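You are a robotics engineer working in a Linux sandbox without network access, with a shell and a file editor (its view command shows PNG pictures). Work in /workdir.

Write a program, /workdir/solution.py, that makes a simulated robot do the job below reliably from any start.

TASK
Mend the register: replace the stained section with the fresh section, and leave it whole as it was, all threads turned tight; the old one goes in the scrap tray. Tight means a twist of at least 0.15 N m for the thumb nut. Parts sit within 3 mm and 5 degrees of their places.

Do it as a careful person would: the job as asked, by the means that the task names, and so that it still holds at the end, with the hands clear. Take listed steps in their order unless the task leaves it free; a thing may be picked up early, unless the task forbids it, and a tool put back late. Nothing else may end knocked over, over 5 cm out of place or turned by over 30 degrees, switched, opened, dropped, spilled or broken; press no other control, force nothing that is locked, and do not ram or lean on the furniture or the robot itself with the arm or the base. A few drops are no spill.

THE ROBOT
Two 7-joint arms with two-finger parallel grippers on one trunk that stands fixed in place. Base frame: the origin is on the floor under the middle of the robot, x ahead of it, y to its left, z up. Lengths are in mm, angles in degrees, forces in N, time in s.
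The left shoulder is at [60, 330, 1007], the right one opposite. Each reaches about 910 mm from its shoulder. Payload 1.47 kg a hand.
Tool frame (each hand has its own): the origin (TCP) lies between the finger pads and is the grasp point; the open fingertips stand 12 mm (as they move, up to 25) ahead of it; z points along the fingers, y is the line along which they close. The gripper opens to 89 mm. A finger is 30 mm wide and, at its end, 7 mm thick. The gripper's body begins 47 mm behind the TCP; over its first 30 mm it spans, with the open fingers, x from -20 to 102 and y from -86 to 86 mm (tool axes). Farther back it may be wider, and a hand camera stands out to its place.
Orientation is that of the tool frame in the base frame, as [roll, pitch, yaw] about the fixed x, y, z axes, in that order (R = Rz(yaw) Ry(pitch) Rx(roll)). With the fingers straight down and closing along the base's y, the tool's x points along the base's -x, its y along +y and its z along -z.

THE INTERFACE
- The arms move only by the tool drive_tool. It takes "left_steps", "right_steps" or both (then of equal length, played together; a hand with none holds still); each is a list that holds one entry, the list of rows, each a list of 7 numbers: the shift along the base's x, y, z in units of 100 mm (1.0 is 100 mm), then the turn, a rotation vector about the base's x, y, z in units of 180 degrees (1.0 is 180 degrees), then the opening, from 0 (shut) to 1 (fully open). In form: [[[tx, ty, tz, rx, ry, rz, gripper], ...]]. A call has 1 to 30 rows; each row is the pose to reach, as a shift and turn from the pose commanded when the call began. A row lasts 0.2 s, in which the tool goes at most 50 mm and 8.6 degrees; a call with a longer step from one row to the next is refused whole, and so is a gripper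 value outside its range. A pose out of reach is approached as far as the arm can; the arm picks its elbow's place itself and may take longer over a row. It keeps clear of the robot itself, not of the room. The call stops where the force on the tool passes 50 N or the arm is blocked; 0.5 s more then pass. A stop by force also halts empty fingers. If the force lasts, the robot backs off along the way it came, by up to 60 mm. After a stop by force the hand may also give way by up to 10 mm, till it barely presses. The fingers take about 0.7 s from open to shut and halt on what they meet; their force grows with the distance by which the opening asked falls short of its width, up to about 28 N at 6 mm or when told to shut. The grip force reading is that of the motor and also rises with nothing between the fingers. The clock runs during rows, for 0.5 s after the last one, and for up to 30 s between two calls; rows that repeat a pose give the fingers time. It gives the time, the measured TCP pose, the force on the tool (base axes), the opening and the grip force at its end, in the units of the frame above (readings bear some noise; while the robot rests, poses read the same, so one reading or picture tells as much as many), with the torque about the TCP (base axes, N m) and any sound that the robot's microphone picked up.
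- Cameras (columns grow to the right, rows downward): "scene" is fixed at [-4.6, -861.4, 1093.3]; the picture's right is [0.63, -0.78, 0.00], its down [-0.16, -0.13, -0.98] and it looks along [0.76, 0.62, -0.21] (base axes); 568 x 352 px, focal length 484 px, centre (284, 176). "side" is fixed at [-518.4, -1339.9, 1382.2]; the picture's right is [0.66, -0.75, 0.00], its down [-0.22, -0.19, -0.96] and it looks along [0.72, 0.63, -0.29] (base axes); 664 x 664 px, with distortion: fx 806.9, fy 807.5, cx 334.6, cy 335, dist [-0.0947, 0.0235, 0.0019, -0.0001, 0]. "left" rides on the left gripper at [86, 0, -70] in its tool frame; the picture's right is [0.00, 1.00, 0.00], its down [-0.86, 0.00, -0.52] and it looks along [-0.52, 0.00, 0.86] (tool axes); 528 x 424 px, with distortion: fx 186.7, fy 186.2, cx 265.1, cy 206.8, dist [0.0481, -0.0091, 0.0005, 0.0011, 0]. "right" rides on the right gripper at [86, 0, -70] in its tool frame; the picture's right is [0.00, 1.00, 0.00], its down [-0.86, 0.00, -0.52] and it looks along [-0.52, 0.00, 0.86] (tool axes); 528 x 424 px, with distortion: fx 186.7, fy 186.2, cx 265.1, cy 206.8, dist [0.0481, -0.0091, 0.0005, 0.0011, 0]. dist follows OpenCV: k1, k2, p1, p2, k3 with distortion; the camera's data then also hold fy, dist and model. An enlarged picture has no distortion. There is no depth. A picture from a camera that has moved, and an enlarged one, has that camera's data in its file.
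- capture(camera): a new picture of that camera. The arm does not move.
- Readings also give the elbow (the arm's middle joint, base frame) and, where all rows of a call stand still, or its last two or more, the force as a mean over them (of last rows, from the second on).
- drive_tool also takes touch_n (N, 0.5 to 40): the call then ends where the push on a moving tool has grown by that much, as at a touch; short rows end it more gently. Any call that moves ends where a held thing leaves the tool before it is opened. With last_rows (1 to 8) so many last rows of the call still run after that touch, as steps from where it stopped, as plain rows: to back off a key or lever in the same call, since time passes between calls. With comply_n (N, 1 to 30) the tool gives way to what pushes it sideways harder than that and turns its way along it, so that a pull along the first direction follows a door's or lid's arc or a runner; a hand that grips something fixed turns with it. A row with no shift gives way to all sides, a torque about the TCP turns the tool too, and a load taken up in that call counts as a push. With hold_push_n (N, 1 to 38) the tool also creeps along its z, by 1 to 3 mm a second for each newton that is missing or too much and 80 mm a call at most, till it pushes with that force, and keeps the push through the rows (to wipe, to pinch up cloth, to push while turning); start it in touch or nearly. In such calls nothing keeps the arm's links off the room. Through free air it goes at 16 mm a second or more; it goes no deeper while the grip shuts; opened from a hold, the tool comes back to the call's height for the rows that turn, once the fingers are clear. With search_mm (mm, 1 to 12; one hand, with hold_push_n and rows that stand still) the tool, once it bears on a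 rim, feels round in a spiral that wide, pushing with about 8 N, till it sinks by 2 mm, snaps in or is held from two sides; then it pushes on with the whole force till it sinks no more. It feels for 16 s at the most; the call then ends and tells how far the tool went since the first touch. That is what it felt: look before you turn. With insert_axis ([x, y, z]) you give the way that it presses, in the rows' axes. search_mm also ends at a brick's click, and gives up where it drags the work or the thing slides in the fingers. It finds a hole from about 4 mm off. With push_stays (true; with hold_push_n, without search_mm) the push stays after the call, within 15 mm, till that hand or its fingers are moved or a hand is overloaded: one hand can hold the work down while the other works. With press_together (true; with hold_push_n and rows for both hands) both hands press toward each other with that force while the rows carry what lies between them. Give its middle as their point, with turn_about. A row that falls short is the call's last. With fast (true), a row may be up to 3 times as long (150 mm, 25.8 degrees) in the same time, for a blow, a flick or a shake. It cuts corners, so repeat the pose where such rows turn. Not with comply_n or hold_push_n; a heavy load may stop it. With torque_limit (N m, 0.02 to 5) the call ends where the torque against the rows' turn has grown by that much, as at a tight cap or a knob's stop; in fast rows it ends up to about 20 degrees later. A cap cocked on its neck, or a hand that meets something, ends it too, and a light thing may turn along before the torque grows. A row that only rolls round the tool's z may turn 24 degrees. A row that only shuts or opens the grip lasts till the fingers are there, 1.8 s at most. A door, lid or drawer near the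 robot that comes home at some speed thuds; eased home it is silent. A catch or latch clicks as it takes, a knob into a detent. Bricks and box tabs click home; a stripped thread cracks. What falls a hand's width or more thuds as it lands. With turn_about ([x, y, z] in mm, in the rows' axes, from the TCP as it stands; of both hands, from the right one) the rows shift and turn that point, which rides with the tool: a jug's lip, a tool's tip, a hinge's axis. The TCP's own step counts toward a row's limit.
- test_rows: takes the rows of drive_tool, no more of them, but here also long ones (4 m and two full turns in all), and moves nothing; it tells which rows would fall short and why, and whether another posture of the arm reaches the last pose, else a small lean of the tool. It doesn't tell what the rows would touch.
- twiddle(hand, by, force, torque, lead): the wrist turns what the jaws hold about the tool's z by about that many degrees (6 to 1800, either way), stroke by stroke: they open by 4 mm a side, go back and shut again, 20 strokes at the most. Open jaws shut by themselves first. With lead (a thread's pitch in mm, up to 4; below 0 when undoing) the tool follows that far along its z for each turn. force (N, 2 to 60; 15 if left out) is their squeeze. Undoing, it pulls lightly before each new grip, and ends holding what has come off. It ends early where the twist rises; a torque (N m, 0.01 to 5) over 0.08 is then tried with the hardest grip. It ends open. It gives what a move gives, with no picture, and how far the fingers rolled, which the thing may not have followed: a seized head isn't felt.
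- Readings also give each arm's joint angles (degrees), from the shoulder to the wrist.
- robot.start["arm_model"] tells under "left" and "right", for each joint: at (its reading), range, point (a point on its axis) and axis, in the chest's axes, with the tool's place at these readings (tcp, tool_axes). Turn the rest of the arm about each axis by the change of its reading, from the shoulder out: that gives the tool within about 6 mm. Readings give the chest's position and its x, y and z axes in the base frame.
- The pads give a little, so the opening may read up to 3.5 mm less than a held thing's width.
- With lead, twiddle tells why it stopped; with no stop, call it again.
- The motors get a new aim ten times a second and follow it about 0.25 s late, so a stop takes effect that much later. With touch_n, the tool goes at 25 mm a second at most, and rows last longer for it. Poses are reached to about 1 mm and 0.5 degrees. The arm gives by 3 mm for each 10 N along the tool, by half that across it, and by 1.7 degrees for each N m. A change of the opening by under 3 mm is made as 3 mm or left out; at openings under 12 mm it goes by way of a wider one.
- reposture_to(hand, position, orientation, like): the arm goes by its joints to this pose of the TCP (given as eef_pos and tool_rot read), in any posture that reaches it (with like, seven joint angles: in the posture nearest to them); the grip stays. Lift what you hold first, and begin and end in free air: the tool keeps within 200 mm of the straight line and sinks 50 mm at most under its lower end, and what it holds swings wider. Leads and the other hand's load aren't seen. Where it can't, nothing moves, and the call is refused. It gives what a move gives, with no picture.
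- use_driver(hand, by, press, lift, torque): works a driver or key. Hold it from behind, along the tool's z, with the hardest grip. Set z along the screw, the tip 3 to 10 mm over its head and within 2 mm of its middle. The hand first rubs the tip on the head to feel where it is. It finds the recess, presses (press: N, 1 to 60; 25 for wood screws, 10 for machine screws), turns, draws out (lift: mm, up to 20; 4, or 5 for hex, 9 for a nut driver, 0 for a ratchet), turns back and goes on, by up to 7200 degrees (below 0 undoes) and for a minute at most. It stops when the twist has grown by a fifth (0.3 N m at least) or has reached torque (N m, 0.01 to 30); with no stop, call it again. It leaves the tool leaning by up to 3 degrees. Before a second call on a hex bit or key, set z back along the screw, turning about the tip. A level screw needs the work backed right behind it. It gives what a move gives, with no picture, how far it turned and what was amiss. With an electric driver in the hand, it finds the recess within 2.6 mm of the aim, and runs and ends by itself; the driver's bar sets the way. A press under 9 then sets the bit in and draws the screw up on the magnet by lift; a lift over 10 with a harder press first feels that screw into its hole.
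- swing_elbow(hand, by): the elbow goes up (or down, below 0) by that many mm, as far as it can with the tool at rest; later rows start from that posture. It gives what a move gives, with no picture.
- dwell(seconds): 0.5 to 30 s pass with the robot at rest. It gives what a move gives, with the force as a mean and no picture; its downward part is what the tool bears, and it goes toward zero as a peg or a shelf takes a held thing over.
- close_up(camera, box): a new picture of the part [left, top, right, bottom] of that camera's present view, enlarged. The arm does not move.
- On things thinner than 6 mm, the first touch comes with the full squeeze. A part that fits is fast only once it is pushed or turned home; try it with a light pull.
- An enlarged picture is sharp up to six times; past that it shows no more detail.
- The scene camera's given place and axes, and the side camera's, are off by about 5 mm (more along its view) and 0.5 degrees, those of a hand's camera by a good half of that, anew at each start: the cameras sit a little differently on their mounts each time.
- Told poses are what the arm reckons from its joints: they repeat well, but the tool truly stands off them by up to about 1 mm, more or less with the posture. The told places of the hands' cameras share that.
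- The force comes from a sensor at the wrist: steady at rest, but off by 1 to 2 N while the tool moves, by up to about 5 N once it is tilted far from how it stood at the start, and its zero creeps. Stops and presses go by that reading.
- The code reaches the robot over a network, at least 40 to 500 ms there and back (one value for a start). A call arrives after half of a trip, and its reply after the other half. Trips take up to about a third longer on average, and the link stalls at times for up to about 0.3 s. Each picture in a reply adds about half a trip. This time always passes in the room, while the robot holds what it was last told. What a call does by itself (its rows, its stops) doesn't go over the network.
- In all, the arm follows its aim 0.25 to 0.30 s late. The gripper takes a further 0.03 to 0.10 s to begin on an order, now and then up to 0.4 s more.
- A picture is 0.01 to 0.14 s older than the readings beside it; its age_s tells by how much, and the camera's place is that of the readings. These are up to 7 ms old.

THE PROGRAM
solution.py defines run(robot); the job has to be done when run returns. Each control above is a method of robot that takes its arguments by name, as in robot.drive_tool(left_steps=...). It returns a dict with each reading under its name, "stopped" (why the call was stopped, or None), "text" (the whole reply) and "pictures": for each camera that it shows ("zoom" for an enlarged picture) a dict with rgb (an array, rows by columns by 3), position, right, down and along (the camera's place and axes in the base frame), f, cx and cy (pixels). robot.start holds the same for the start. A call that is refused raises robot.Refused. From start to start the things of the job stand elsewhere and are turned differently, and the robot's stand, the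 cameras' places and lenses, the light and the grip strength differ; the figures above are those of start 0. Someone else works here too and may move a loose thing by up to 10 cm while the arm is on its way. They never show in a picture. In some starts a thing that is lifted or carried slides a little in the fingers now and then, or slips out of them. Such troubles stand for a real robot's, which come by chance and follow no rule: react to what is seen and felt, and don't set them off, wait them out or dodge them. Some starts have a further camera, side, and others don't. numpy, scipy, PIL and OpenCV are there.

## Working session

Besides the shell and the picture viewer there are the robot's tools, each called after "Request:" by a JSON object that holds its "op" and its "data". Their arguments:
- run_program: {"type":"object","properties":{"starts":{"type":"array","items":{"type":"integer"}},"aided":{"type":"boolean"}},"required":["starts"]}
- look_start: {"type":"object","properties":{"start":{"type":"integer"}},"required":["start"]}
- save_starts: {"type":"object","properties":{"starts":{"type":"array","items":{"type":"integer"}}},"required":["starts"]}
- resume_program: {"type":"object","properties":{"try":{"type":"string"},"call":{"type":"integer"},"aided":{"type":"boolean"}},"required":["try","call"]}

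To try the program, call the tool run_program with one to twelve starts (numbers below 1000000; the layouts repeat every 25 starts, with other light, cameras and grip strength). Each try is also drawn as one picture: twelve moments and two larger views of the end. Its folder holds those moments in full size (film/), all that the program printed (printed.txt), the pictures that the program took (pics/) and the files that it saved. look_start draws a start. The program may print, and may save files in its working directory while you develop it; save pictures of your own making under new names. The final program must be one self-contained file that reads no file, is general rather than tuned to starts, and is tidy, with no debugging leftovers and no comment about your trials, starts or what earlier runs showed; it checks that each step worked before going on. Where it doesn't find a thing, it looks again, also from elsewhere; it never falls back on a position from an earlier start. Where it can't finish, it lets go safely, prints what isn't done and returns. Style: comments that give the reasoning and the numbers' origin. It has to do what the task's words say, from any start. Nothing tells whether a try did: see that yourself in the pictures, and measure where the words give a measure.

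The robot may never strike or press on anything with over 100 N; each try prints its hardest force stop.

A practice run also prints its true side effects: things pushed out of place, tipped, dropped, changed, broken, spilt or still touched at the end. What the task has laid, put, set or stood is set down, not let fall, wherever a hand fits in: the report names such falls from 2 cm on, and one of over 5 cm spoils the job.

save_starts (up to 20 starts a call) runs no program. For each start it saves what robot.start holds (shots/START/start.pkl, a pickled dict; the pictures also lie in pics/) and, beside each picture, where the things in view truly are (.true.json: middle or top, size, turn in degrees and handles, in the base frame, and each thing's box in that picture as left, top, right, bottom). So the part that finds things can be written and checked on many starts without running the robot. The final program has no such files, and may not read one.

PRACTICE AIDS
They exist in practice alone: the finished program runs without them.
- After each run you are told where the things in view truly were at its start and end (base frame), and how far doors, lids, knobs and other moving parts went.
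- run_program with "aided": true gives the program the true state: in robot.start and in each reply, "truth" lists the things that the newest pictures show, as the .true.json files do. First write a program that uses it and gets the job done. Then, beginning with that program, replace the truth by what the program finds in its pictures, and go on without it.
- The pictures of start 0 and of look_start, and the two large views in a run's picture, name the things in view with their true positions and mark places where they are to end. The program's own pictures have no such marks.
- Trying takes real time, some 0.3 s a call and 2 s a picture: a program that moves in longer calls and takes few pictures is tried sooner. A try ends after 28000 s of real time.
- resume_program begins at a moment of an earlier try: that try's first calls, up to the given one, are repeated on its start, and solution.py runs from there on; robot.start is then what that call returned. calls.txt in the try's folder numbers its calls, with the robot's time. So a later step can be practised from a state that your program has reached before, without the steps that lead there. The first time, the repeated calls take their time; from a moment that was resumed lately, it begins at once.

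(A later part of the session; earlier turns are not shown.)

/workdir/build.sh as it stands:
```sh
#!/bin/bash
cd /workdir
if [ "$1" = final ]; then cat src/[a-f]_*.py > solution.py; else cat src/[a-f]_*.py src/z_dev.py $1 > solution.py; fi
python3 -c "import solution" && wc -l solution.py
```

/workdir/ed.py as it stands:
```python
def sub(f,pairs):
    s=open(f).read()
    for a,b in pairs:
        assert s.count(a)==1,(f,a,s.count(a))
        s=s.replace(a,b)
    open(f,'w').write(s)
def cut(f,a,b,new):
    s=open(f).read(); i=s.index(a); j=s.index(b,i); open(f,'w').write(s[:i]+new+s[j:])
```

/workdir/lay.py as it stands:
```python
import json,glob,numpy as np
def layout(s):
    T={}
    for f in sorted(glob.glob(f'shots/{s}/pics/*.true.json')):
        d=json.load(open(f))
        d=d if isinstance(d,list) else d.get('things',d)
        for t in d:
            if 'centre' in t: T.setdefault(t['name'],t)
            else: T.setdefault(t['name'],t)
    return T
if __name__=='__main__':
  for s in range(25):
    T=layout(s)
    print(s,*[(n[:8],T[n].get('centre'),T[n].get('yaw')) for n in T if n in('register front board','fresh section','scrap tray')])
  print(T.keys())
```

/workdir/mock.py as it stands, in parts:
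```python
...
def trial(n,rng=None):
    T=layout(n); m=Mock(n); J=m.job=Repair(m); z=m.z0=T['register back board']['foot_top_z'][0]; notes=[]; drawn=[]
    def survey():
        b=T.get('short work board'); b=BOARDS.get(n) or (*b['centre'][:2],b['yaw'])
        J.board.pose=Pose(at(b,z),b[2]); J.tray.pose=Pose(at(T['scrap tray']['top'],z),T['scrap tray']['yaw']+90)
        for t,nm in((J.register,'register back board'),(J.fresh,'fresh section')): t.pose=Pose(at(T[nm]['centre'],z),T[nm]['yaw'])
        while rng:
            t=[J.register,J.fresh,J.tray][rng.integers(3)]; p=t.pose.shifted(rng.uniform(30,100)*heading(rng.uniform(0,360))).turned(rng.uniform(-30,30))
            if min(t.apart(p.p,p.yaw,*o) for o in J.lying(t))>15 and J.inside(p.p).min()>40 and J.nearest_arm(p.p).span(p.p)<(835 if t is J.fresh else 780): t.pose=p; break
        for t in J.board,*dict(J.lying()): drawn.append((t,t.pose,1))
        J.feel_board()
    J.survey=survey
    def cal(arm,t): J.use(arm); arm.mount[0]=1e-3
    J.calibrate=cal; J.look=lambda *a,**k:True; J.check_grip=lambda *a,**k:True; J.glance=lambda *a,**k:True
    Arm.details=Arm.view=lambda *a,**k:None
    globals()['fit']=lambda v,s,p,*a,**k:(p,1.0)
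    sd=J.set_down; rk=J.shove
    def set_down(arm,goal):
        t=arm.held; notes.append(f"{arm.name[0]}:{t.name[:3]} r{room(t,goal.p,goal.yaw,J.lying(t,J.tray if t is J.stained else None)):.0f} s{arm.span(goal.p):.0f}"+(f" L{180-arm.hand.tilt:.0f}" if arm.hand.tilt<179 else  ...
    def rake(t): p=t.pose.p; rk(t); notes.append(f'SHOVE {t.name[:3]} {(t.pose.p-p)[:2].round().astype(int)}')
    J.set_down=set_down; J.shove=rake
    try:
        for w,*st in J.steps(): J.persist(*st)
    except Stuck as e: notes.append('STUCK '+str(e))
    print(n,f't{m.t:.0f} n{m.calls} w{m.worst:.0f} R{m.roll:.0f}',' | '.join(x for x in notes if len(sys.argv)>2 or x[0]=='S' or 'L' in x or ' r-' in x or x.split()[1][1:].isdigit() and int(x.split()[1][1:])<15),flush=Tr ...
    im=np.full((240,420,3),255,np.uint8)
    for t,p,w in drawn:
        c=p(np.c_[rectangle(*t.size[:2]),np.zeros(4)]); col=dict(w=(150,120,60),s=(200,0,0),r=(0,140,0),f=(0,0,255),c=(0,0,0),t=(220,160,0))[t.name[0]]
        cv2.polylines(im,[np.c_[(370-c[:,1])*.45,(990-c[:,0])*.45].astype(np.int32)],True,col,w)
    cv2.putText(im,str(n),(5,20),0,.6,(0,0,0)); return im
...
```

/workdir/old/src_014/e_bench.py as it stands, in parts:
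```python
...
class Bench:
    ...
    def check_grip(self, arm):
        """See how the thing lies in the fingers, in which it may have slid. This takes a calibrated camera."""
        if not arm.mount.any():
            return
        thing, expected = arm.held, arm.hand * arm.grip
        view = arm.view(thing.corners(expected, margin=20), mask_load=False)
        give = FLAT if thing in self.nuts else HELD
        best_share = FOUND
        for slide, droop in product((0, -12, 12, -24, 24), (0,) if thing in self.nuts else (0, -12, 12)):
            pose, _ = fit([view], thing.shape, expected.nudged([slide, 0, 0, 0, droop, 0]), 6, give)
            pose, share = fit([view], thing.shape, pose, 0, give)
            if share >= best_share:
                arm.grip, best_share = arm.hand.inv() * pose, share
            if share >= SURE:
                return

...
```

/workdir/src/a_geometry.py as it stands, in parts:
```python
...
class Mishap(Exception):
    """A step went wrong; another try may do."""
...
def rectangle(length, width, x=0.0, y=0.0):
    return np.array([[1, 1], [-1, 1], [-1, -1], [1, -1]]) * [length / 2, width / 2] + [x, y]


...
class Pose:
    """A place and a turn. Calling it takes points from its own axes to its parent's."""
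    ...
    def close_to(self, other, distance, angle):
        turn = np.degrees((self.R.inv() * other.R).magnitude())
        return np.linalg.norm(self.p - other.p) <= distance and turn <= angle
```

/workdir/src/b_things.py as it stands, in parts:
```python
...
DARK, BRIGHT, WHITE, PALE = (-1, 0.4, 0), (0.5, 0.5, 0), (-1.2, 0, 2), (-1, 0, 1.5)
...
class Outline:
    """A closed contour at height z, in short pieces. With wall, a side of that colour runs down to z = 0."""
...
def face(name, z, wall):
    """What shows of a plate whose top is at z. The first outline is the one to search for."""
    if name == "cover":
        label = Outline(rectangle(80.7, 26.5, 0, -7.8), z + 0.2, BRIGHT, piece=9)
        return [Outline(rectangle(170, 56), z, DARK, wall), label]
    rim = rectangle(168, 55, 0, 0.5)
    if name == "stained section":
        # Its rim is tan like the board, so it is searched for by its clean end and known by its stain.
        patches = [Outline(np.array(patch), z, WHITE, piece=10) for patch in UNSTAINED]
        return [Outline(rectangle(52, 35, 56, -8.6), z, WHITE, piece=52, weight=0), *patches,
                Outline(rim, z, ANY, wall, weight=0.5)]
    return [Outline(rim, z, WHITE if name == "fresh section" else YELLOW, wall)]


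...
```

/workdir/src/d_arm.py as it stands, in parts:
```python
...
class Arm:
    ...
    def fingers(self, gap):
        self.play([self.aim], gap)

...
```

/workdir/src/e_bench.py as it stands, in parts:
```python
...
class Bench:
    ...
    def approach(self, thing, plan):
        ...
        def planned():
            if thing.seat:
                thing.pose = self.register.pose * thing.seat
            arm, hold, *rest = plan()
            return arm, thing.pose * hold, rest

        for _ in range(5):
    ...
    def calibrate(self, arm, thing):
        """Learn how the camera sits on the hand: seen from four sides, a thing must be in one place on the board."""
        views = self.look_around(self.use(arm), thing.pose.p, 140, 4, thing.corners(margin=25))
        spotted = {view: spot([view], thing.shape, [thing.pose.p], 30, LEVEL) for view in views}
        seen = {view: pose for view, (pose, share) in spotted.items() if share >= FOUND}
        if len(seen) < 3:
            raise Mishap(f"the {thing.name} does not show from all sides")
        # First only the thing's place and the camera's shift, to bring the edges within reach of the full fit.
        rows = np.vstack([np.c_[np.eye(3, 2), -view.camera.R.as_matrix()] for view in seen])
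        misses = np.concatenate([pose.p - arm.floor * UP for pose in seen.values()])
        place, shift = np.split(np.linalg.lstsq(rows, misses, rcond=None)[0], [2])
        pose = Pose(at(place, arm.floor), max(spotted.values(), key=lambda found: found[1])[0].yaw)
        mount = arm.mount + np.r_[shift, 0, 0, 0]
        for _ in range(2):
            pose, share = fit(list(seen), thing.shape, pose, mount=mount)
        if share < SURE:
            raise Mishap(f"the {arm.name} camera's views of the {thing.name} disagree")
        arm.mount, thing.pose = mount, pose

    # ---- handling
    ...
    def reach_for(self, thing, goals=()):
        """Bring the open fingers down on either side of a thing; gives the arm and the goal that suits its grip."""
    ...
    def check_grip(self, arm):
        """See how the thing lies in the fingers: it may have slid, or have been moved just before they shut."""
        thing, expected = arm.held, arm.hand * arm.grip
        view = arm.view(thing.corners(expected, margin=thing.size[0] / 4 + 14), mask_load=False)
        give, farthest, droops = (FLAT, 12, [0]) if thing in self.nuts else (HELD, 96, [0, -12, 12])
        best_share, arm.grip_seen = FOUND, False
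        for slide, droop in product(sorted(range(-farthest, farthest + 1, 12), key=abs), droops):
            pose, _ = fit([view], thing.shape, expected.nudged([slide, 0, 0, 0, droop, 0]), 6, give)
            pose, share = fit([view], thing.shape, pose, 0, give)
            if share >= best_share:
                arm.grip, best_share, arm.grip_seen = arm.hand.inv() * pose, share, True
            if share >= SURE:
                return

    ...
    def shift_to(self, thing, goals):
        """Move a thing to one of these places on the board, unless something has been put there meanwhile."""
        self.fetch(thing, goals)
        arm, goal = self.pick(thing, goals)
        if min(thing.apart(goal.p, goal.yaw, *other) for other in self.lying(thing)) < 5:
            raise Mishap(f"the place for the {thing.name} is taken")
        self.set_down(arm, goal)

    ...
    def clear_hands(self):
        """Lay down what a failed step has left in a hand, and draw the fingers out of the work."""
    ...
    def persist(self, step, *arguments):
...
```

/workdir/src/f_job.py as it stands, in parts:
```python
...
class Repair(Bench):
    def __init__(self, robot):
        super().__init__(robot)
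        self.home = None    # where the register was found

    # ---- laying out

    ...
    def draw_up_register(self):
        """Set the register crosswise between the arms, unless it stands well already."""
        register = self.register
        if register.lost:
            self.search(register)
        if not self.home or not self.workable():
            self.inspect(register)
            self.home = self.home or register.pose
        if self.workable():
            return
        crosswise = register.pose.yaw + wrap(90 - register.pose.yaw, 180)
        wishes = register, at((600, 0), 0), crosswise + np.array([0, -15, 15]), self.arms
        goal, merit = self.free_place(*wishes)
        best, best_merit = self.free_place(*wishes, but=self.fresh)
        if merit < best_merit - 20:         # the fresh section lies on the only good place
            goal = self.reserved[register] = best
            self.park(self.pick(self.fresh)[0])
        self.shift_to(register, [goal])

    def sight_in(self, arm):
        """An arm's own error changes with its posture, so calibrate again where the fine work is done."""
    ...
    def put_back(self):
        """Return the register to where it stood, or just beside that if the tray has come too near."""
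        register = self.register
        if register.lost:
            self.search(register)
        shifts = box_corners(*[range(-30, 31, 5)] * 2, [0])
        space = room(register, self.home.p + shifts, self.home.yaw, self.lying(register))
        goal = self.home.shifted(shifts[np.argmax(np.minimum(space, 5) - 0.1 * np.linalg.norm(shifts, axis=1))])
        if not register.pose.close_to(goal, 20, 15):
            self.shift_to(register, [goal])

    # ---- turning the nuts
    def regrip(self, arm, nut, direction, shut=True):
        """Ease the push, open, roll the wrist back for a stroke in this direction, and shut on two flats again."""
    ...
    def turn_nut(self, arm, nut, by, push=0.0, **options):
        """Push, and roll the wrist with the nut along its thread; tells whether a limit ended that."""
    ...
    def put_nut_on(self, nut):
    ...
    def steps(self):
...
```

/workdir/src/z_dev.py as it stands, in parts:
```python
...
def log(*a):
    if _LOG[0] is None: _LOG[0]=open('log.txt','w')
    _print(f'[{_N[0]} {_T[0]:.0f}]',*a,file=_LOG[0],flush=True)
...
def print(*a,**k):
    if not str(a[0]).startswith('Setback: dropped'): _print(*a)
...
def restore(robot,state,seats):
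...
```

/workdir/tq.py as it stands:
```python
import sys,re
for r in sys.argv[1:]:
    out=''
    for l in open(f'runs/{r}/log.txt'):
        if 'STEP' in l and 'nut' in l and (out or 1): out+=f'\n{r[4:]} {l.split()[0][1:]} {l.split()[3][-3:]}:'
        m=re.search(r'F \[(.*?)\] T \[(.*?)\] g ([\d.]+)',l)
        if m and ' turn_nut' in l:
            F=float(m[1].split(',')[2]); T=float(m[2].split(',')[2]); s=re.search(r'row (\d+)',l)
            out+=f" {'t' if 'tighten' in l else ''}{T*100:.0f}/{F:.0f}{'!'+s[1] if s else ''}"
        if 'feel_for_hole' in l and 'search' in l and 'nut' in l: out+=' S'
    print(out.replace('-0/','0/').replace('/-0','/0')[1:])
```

```bash
cd /workdir && python3 - <<'E'
from ed import sub,cut
sub('src/e_bench.py',[("margin=thing.size[0] / 4 + 14","margin=20")])
sub('src/f_job.py',[("""        if not register.pose.close_to(goal, 20, 15):
            self.shift_to(register, [goal])
""","""        for _ in range(2):
            if not register.pose.close_to(goal, 2.5, 1.5):
                self.shift_to(register, [goal])
        if not register.pose.close_to(goal, 15, 15):
            raise Mishap("the register is not where it stood")
"""),
("""        self.home = None    # where the register was found
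""","""        self.home = None        # where the register was found
        self.station = None     # the best place that there was for working on it
"""),
("""        pose = self.register.pose
        return (all(arm.span""","""        pose = self.register.pose
        if self.station and pose.close_to(self.station, 8, 5):
            return True
        return (all(arm.span"""),
("""        self.shift_to(register, [goal])

    def sight_in""","""        self.station = goal
        self.shift_to(register, [goal])

    def sight_in""")])
E
for s in 3 4 5 6; do python3 mock.py $s | grep STUCK | cut -c1-30,200-; done; grep -ho "heard: [a-z ,]*" runs/0*/log.txt | sort | uniq -c; python3 tq.py $(ls runs | grep ^020) | grep _on | sed 's/ _on:\( [-0-9]*\/[-0-9]*\)\{5\}//'
```

```text
4 t506 n252 w633 R145 l:thu r1
0 t510 n240 w636 R160 SHOVE fr
1 t477 n245 w635 R141 l:fre r6
5 t522 n251 w636 R148 SHOVE fr
2 t509 n261 w641 R148 SHOVE fr
3 t510 n257 w634 R154 r:sta r6
6 t527 n265 w636 R140 l:reg r1
8 t493 n249 w634 R156 l:fre r4
7 t525 n272 w634 R149 r:fre r4
9 t505 n260 w623 R154 l:fre r4
12 t502 n253 w631 R146 l:fre r
10 t514 n256 w642 R154 STUCK t
11 t502 n250 w634 R148 STUCK t
13 t494 n252 w635 R155 SHOVE f
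16 t522 n260 w635 R150 STUCK t
14 t504 n255 w611 R146 STUCK t
17 t513 n252 w640 R156 STUCK t
15 t495 n258 w630 R144 l:fre r
18 t507 n253 w637 R146 r:reg r
20 t518 n238 w635 R159 r:fre r
19 t478 n245 w634 R149 l:fre r
21 t498 n252 w636 R146 STUCK t
24 t498 n252 w636 R146 r:sta r
22 t518 n256 w631 R147 r:fre r
23 t500 n251 w615 R157 STUCK t
4 t490 n244 w633 R146 STUCK th
0 t511 n240 w636 R160 SHOVE fr
1 t476 n245 w619 R141 l:fre r6
5 t512 n248 w634 R148 SHOVE fr
6 t539 n255 w636 R139 SHOVE fr
7 t524 n270 w636 R149 r:fre r4
8 t520 n274 w634 R156 SHOVE fr
9 t515 n266 w639 R154 l:fre r4
10 t505 n258 w642 R154 l:fre r
11 t517 n262 w636 R155 SHOVE r
2 t1218 n766 w636 R156 SHOVE f
12 t485 n244 w634 R141 l:fre r
3 t544 n281 w634 R154 r:sta r6
16 t493 n244 w615 R145 STUCK t
13 t498 n254 w635 R155 SHOVE f
17 t519 n256 w636 R154 r:sta r
14 t510 n264 w635 R155 l:fre r
18 t515 n256 w637 R153 STUCK t
15 t496 n244 w629 R147 r:fre r
19 t493 n260 w631 R168 l:fre r
20 t503 n255 w635 R153 l:fre r
24 t512 n260 w636 R155 r:fre r
21 t512 n257 w636 R146 SHOVE f
22 t530 n268 w630 R158 r:fre r
23 t497 n254 w634 R154 l:fre r
4 t498 n251 w633 R148 STUCK th
0 t523 n264 w634 R167 SHOVE fr
1 t477 n245 w619 R141 l:fre r6
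5 t506 n244 w636 R148 SHOVE fr
2 t551 n278 w636 R160 r:reg r4
6 t522 n230 w636 R148 l:reg r2
3 t543 n281 w634 R154 r:sta r6
7 t524 n270 w627 R149 r:fre r4
12 t500 n256 w631 R139 l:fre r
8 t493 n247 w634 R156 SHOVE fr
9 t530 n264 w635 R154 l:fre r7
13 t493 n250 w635 R155 SHOVE f
10 t528 n263 w642 R154 l:fre r
14 t511 n265 w635 R152 l:fre r
11 t501 n256 w629 R153 l:fre r
15 t499 n237 w630 R158 r:fre r
16 t518 n259 w638 R151 r:reg r
20 t521 n242 w635 R159 r:fre r
17 t520 n256 w636 R154 r:sta r
18 t480 n228 w637 R147 STUCK t
21 t511 n257 w636 R146 SHOVE f
19 t503 n264 w631 R151 l:fre r
22 t529 n265 w630 R157 r:fre r
24 t515 n262 w634 R155 r:fre r
23 t471 n241 w634 R146 STUCK t
4 t483 n229 w633 R156 STUCK th
0 t510 n240 w636 R160 SHOVE fr
1 t504 n254 w622 R155 l:fre r1
5 t495 n225 w636 R147 SHOVE fr
2 t548 n276 w636 R160 SHOVE fr
6 t531 n266 w639 R170 SHOVE fr
7 t526 n271 w636 R149 r:fre r4
3 t544 n281 w635 R154 l:reg r5
12 t506 n245 w631 R148 l:fre r
8 t513 n254 w634 R156 l:fre r6
9 t508 n259 w619 R155 l:fre r4
13 t513 n262 w628 R154 r:fre r
10 t529 n263 w642 R154 l:fre r
14 t512 n266 w635 R154 l:fre r
15 t498 n235 w632 R157 r:fre r
11 t492 n250 w635 R153 l:fre r
16 t498 n223 w635 R141 STUCK t
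20 t533 n246 w628 R152 r:fre r
17 t521 n255 w636 R154 r:sta r
18 t496 n245 w637 R158 STUCK t
21 t512 n257 w636 R146 SHOVE f
19 t493 n255 w636 R153 l:fre r
22 t536 n233 w630 R157 r:fre r
24 t529 n266 w635 R155 l:reg r
23 t496 n253 w634 R159 STUCK t
      1 heard: thud
start29 345 0/3 0/3 -8/1!24 t15/8 t27/9
start29 392 _on: S 3/4 2/2 2/4 3/6 2/4 3/4 2/5 3/5 -4/0!5 t23/7 t12/6 t-5/5 t30/5
start33 270 _on: S 0/6 2/6 0/5 0/5 0/3 0/3 0/5 -15/1!24 t22/8 t32/8
start33 340 _on: S 1/7 2/2 1/4 1/4 1/2 2/4 1/3 -4/0!24 t21/6 t34/6
start36 262 3/3 0/3 -6/-1!23 t-5/7 t14/6 t21/5 t36/7
start36 312 3/3 3/4 -5/0!24 t25/9
start38 290 _on: S 2/6 0/4 1/3 0/2 1/4 0/2 1/2 -8/0!24 t18/6 t23/6 t30/7
start38 342 _on: S 5/9 5/4 4/3 4/4 2/2 3/4 4/5 11/4 t22/9 t31/8
start40 282 0/4 2/4 -10/0!24 t17/7 t30/6
start40 329 1/3 -1/4 -12/1!24 t8/9 t-1/8 t21/6 t29/6
start42 264 _on: S 2/6 2/3 2/4 2/5 2/4 2/5 1/5 -13/1!24 t16/7 t29/8
start42 314 1/3 2/4 -10/-1!24 t18/6 t4/5 t18/4 t22/4 t32/4
start44 267 _on: S 3/5 2/2 1/2 2/3 2/4 0/3 1/2 -11/0!24 t15/7 t28/9
start44 318 3/4 2/5 -12/1!24 t13/8 t1/7 t22/7 t29/6
start45 273 _on: S S S 3/7 3/3 4/2 3/2 2/2 2/4 1/2 -5/0!24 t20/7 t29/8
start45 354 _on: S 1/6 -3/5 -1/3 1/3 1/4 0/3 1/2 -9/1!24 t20/8 t33/6
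start46 258 1/6 1/3 -9/1!22 t-7/6 t11/7 t14/7 t29/8
start46 305 1/4 1/3 -10/1!24 t17/7 t3/7 t19/6 t19/6 t28/6
start47 261 _on: S 4/8 4/4 4/4 4/6 4/5 3/5 3/3 -10/1!24 t12/7 t0/6 t22/6 t28/6
start47 310 2/3 2/2 1/0!24 t8/7 t-4/6 t26/6 t26/6 t33/6
start48 244 1/5 1/5 1/0!23 t-11/7 t12/7 t23/8 t27/8
start48 295 3/4 2/6 -13/1!24 t25/9 t35/8
start49 272 _on: S 2/7 2/5 2/4 1/4 2/5 3/4 2/4 -9/1!22 t-4/6 t14/6 t23/7 t30/8
start49 323 1/5 0/5 -16/1!24 t8/7 t-4/6 t24/6
```

```bash
cd /workdir && python3 mock.py 3 | sed 's/.*STUCK//' | sort | uniq -c | cut -c1-200; python3 mock.py 4 | grep "^2 " | cut -c1-400
```

```text
     25  the fresh section has shifted in the fingers
    200 Setback: the fresh section has shifted in the fingers.
2 t1218 n766 w636 R156 SHOVE fre [-54  10] | SHOVE fre [-54  10] | STUCK the stained section cannot be brought within reach
```

```bash
cd /workdir && sed -i "s/J.check_grip=lambda \*a,\*\*k:True/J.check_grip=lambda a:setattr(a,'grip_seen',True)/" mock.py; for s in 3 5 6; do python3 mock.py $s | grep STUCK | sed 's/ .*STUCK//'; done; grep "TRUTH thumb nut" runs/0*/log.txt | awk '$NF>30 && $NF!="None" {print substr($1,6,12), $NF}' | sort | uniq -c | awk '{printf "%s:%s ",$2,$3}'; echo; grep -h "DROP thumb" runs/0*/log.txt | sed 's/.*(\([-0-9]*\)[.0-9]* \([-0-9]*\).*/(\1 \2)/' | tr '\n' ' '
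```

```text
6 the cover cannot be brought within reach
017_start1/l:180 017_start5/l:33 017_start7/l:180 019_start10/:32 019_start10/:90 019_start18/:35 
(88 -39) (-65 9) (-80 -0) (103 10) (98 9) (84 -41) (64 6) (65 4) (-55 15) (-53 16) (64 13) (83 12) (-68 11) (-68 12) (55 16) (55 15) (65 11) (-31 43) (73 14) 
```

```bash
cd /workdir && for r in 017_start1 017_start7 019_start10; do grep "TRUTH thumb nut" runs/$r/log.txt | awk '$NF>30'; done; ./dr 019_start10 | cut -c1-500; grep "TRUTH thumb nut" runs/017_start1/log.txt | sed -n 3,12p;  grep "TRUTH thumb nut" runs/019_start10/log.txt | sed -n 8,26p; python3 mock.py 6 | grep "^6 " | cut -c1-300
```

```text
[125 268]       TRUTH thumb nut (567.0, -111.0, 762.0) 48.0 180
[147 319]       TRUTH thumb nut (549.0, -94.0, 759.0) 178.0 180
[169 346]       TRUTH thumb nut (618.0, -64.0, 818.0) 172.0 32
[182 364]       TRUTH thumb nut (619.0, -65.0, 834.0) 160.0 32
[185 367]       TRUTH thumb nut (607.0, -119.0, 766.0) 132.0 90
019_start10: 117:DROP nut (-55 15 71 y29) 123:FOUND nut (-54 15 58 y88) 130:DROP nut (-53 16 72 y100 t0) 136:FOUND nut (-33 63 0 y94) 167:DROP nut (64 13 74 y56) 173:FOUND nut (67 13 56 y87) 183:DROP nut (83 12 71 y81 t0) 189:FOUND nut (121 0 0 y89) 197:DROP cover (-0 0 73 y-0) 204:FOUND cover (-0 0 43 y0 t0) 234:DROP stained (33 22 74 y-39 t0) 241:FOUND stained (12 48 28 y-81 t19) 253:DROP stained (10 50 103 y-31 t14) 259:FOUND stained (42 81 5 y-12 t10) 285:FOUND stained (245 -23 -0 y2) 320:DR
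[84 166]       TRUTH thumb nut (590.0, 51.0, 837.0) -157.0 0
[84 166]       TRUTH thumb nut (620.0, -55.0, 814.0) -74.0 0
[88 170]       TRUTH thumb nut (550.0, 146.0, 775.0) -157.0 0
[93 176]       TRUTH thumb nut (551.0, 145.0, 762.0) -160.0 0
[122 265]       TRUTH thumb nut (620.0, -55.0, 836.0) -156.0 0
[125 268]       TRUTH thumb nut (567.0, -111.0, 762.0) 48.0 180
[52 83]       TRUTH thumb nut (618.0, -55.0, 813.0) -90.0 0
[119 223]       TRUTH thumb nut (617.0, 54.0, 819.0) -175.0 0
[119 223]       TRUTH thumb nut (619.0, -56.0, 813.0) -89.0 0
[132 241]       TRUTH thumb nut (664.0, 34.0, 761.0) -61.0 0
[132 241]       TRUTH thumb nut (620.0, -54.0, 813.0) -88.0 0
[166 343]       TRUTH thumb nut (620.0, -53.0, 836.0) 175.0 0
[169 346]       TRUTH thumb nut (618.0, -64.0, 818.0) 172.0 32
[171 349]       TRUTH thumb nut (664.0, 34.0, 761.0) -61.0 0
[182 364]       TRUTH thumb nut (619.0, -65.0, 834.0) 160.0 32
[185 367]       TRUTH thumb nut (607.0, -119.0, 766.0) 132.0 90
[255 496]       TRUTH thumb nut (665.0, 35.0, 761.0) -61.0 0
[270 534]       TRUTH thumb nut (664.0, 35.0, 761.0) -61.0 0
6 t620 n263 w639 R170 SHOVE fre [-88 -20] | SHOVE fre [-54 -12] | r:sta r54 s733 L15
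```

```bash
cd /workdir && python3 - <<'E'
from ed import sub,cut
sub('src/b_things.py',[("""        label = Outline(rectangle(80.7, 26.5, 0, -7.8), z + 0.2, BRIGHT, piece=9)
""","""        # The label counts for so much that a cover lying face down does not pass.
        label = Outline(rectangle(80.7, 26.5, 0, -7.8), z + 0.2, BRIGHT, piece=9, weight=1.4)
""")])
E
awk '{n=substr($1,2)+0} n<=124' runs/017_start1/log.txt | grep STATE | tail -1 > /tmp/st.txt; cat > /tmp/x_j.py <<E
def _run(robot):
    J=restore(robot,$(sed 's/.*STATE //' /tmp/st.txt),'sc')
    nut=J.nuts[1]; nut.pose=Pose([567,-111,757]); nut.lost=True; J.clear_hands()
    try: J.put_nut_on(nut); print('done',nut.seat)
    except Mishap as e: print(e)
E
./build.sh /tmp/x_j.py
```

```text
1617 solution.py
```

Request:
{"op": "resume_program", "data": {"try": "017_start1", "call": 125, "aided": true}}

```text
start 1: the program ran to its end; ended at 389 s after 60 calls; force stops 0; side effects: none; picture: runs/021_start1/film.png
truly, at the start (base frame, mm): register back board middle [588.0, -6.0, 788.0], turned -75.0 degrees; blue section middle [589.0, -6.0, 769.0], turned -75.0 degrees; pink section middle [589.0, -6.0, 778.0], turned -75.0 degrees; yellow section middle [589.0, -6.0, 787.0], turned -75.0 degrees; fresh section middle [794.0, 160.0, 761.0], turned -42.0 degrees; register front board middle [588.0, -6.0, 804.0], turned -75.0 degrees; thumb nut middle [590.0, 51.0, 814.0], turned -75.0 degrees; thumb nut middle [617.0, -55.0, 814.0], turned -75.0 degrees; stained section middle [589.0, -6.0, 796.0], turned -75.0 degrees; scrap tray top [630.0, -257.0, 761.0], turned -60.0 degrees; scrap tray middle [630.0, -257.0, 769.0], turned -60.0 degrees; short work board middle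 [681.0, -106.0, 752.0], turned -93.0 degrees
truly, at the end (base frame, mm): register back board middle [595.0, -3.0, 788.0], turned -79.0 degrees; blue section middle [596.0, -3.0, 769.0], turned -79.0 degrees; pink section middle [596.0, -3.0, 778.0], turned -79.0 degrees; yellow section middle [596.0, -3.0, 787.0], turned -79.0 degrees; fresh section middle [700.0, 125.0, 761.0], turned -41.0 degrees; register front board middle [595.0, -3.0, 804.0], turned -79.0 degrees; thumb nut middle [551.0, 146.0, 762.0], turned -160.0 degrees; thumb nut middle [621.0, -54.0, 814.0], turned -62.0 degrees; stained section middle [596.0, -3.0, 796.0], turned -79.0 degrees; scrap tray top [630.0, -257.0, 761.0], turned -60.0 degrees; short work board middle [681.0, -106.0, 752.0], turned -93.0 degrees; scrap tray middle [630.0, -257.0, 769.0], turned -60.0 degrees; laundry basket middle [1026.0, 32.0, 803.0], turned -95.0 degrees; blue t-shirt middle [1030.0, 40.0, 790.0], its own corners (two of the hem, then the upper outer ends) [[950.0, 39.0, 757.0], [1022.0, 44.0, 757.0], [1071.0, -61.0, 757.0], [982.0, 120.0, 757.0]], the middle of its top edge [1116.0, 10.0, 764.0], 20% lying open
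done (55.0 16.0 52.0 y0.0)
sim 389.2 calls 60 real 217
```

```bash
cd /workdir && cat > /tmp/x_undo.py <<'E'

def _run(robot):
    J=Repair(robot)
    try:
        for w,*st in J.steps(): J.persist(*st)
    except Stuck as e: print('STUCK',w,e); return
    log('STEP undo')
    for nut in J.nuts[::-1]:
        J.draw_up_register()
        arm,_=J.reach_for(nut); J.regrip(arm,nut,1,shut=False); tare=arm.twist; arm.fingers(0); out=[]
        for k in range(12): J.turn_nut(arm,nut,5,0 if k else 9); out.append(round(100*(arm.twist-tare)))
        print('undo',*sorted(out)[:3]); J.clear_hands()
E
./build.sh /tmp/x_undo.py
```

```text
1624 solution.py
```

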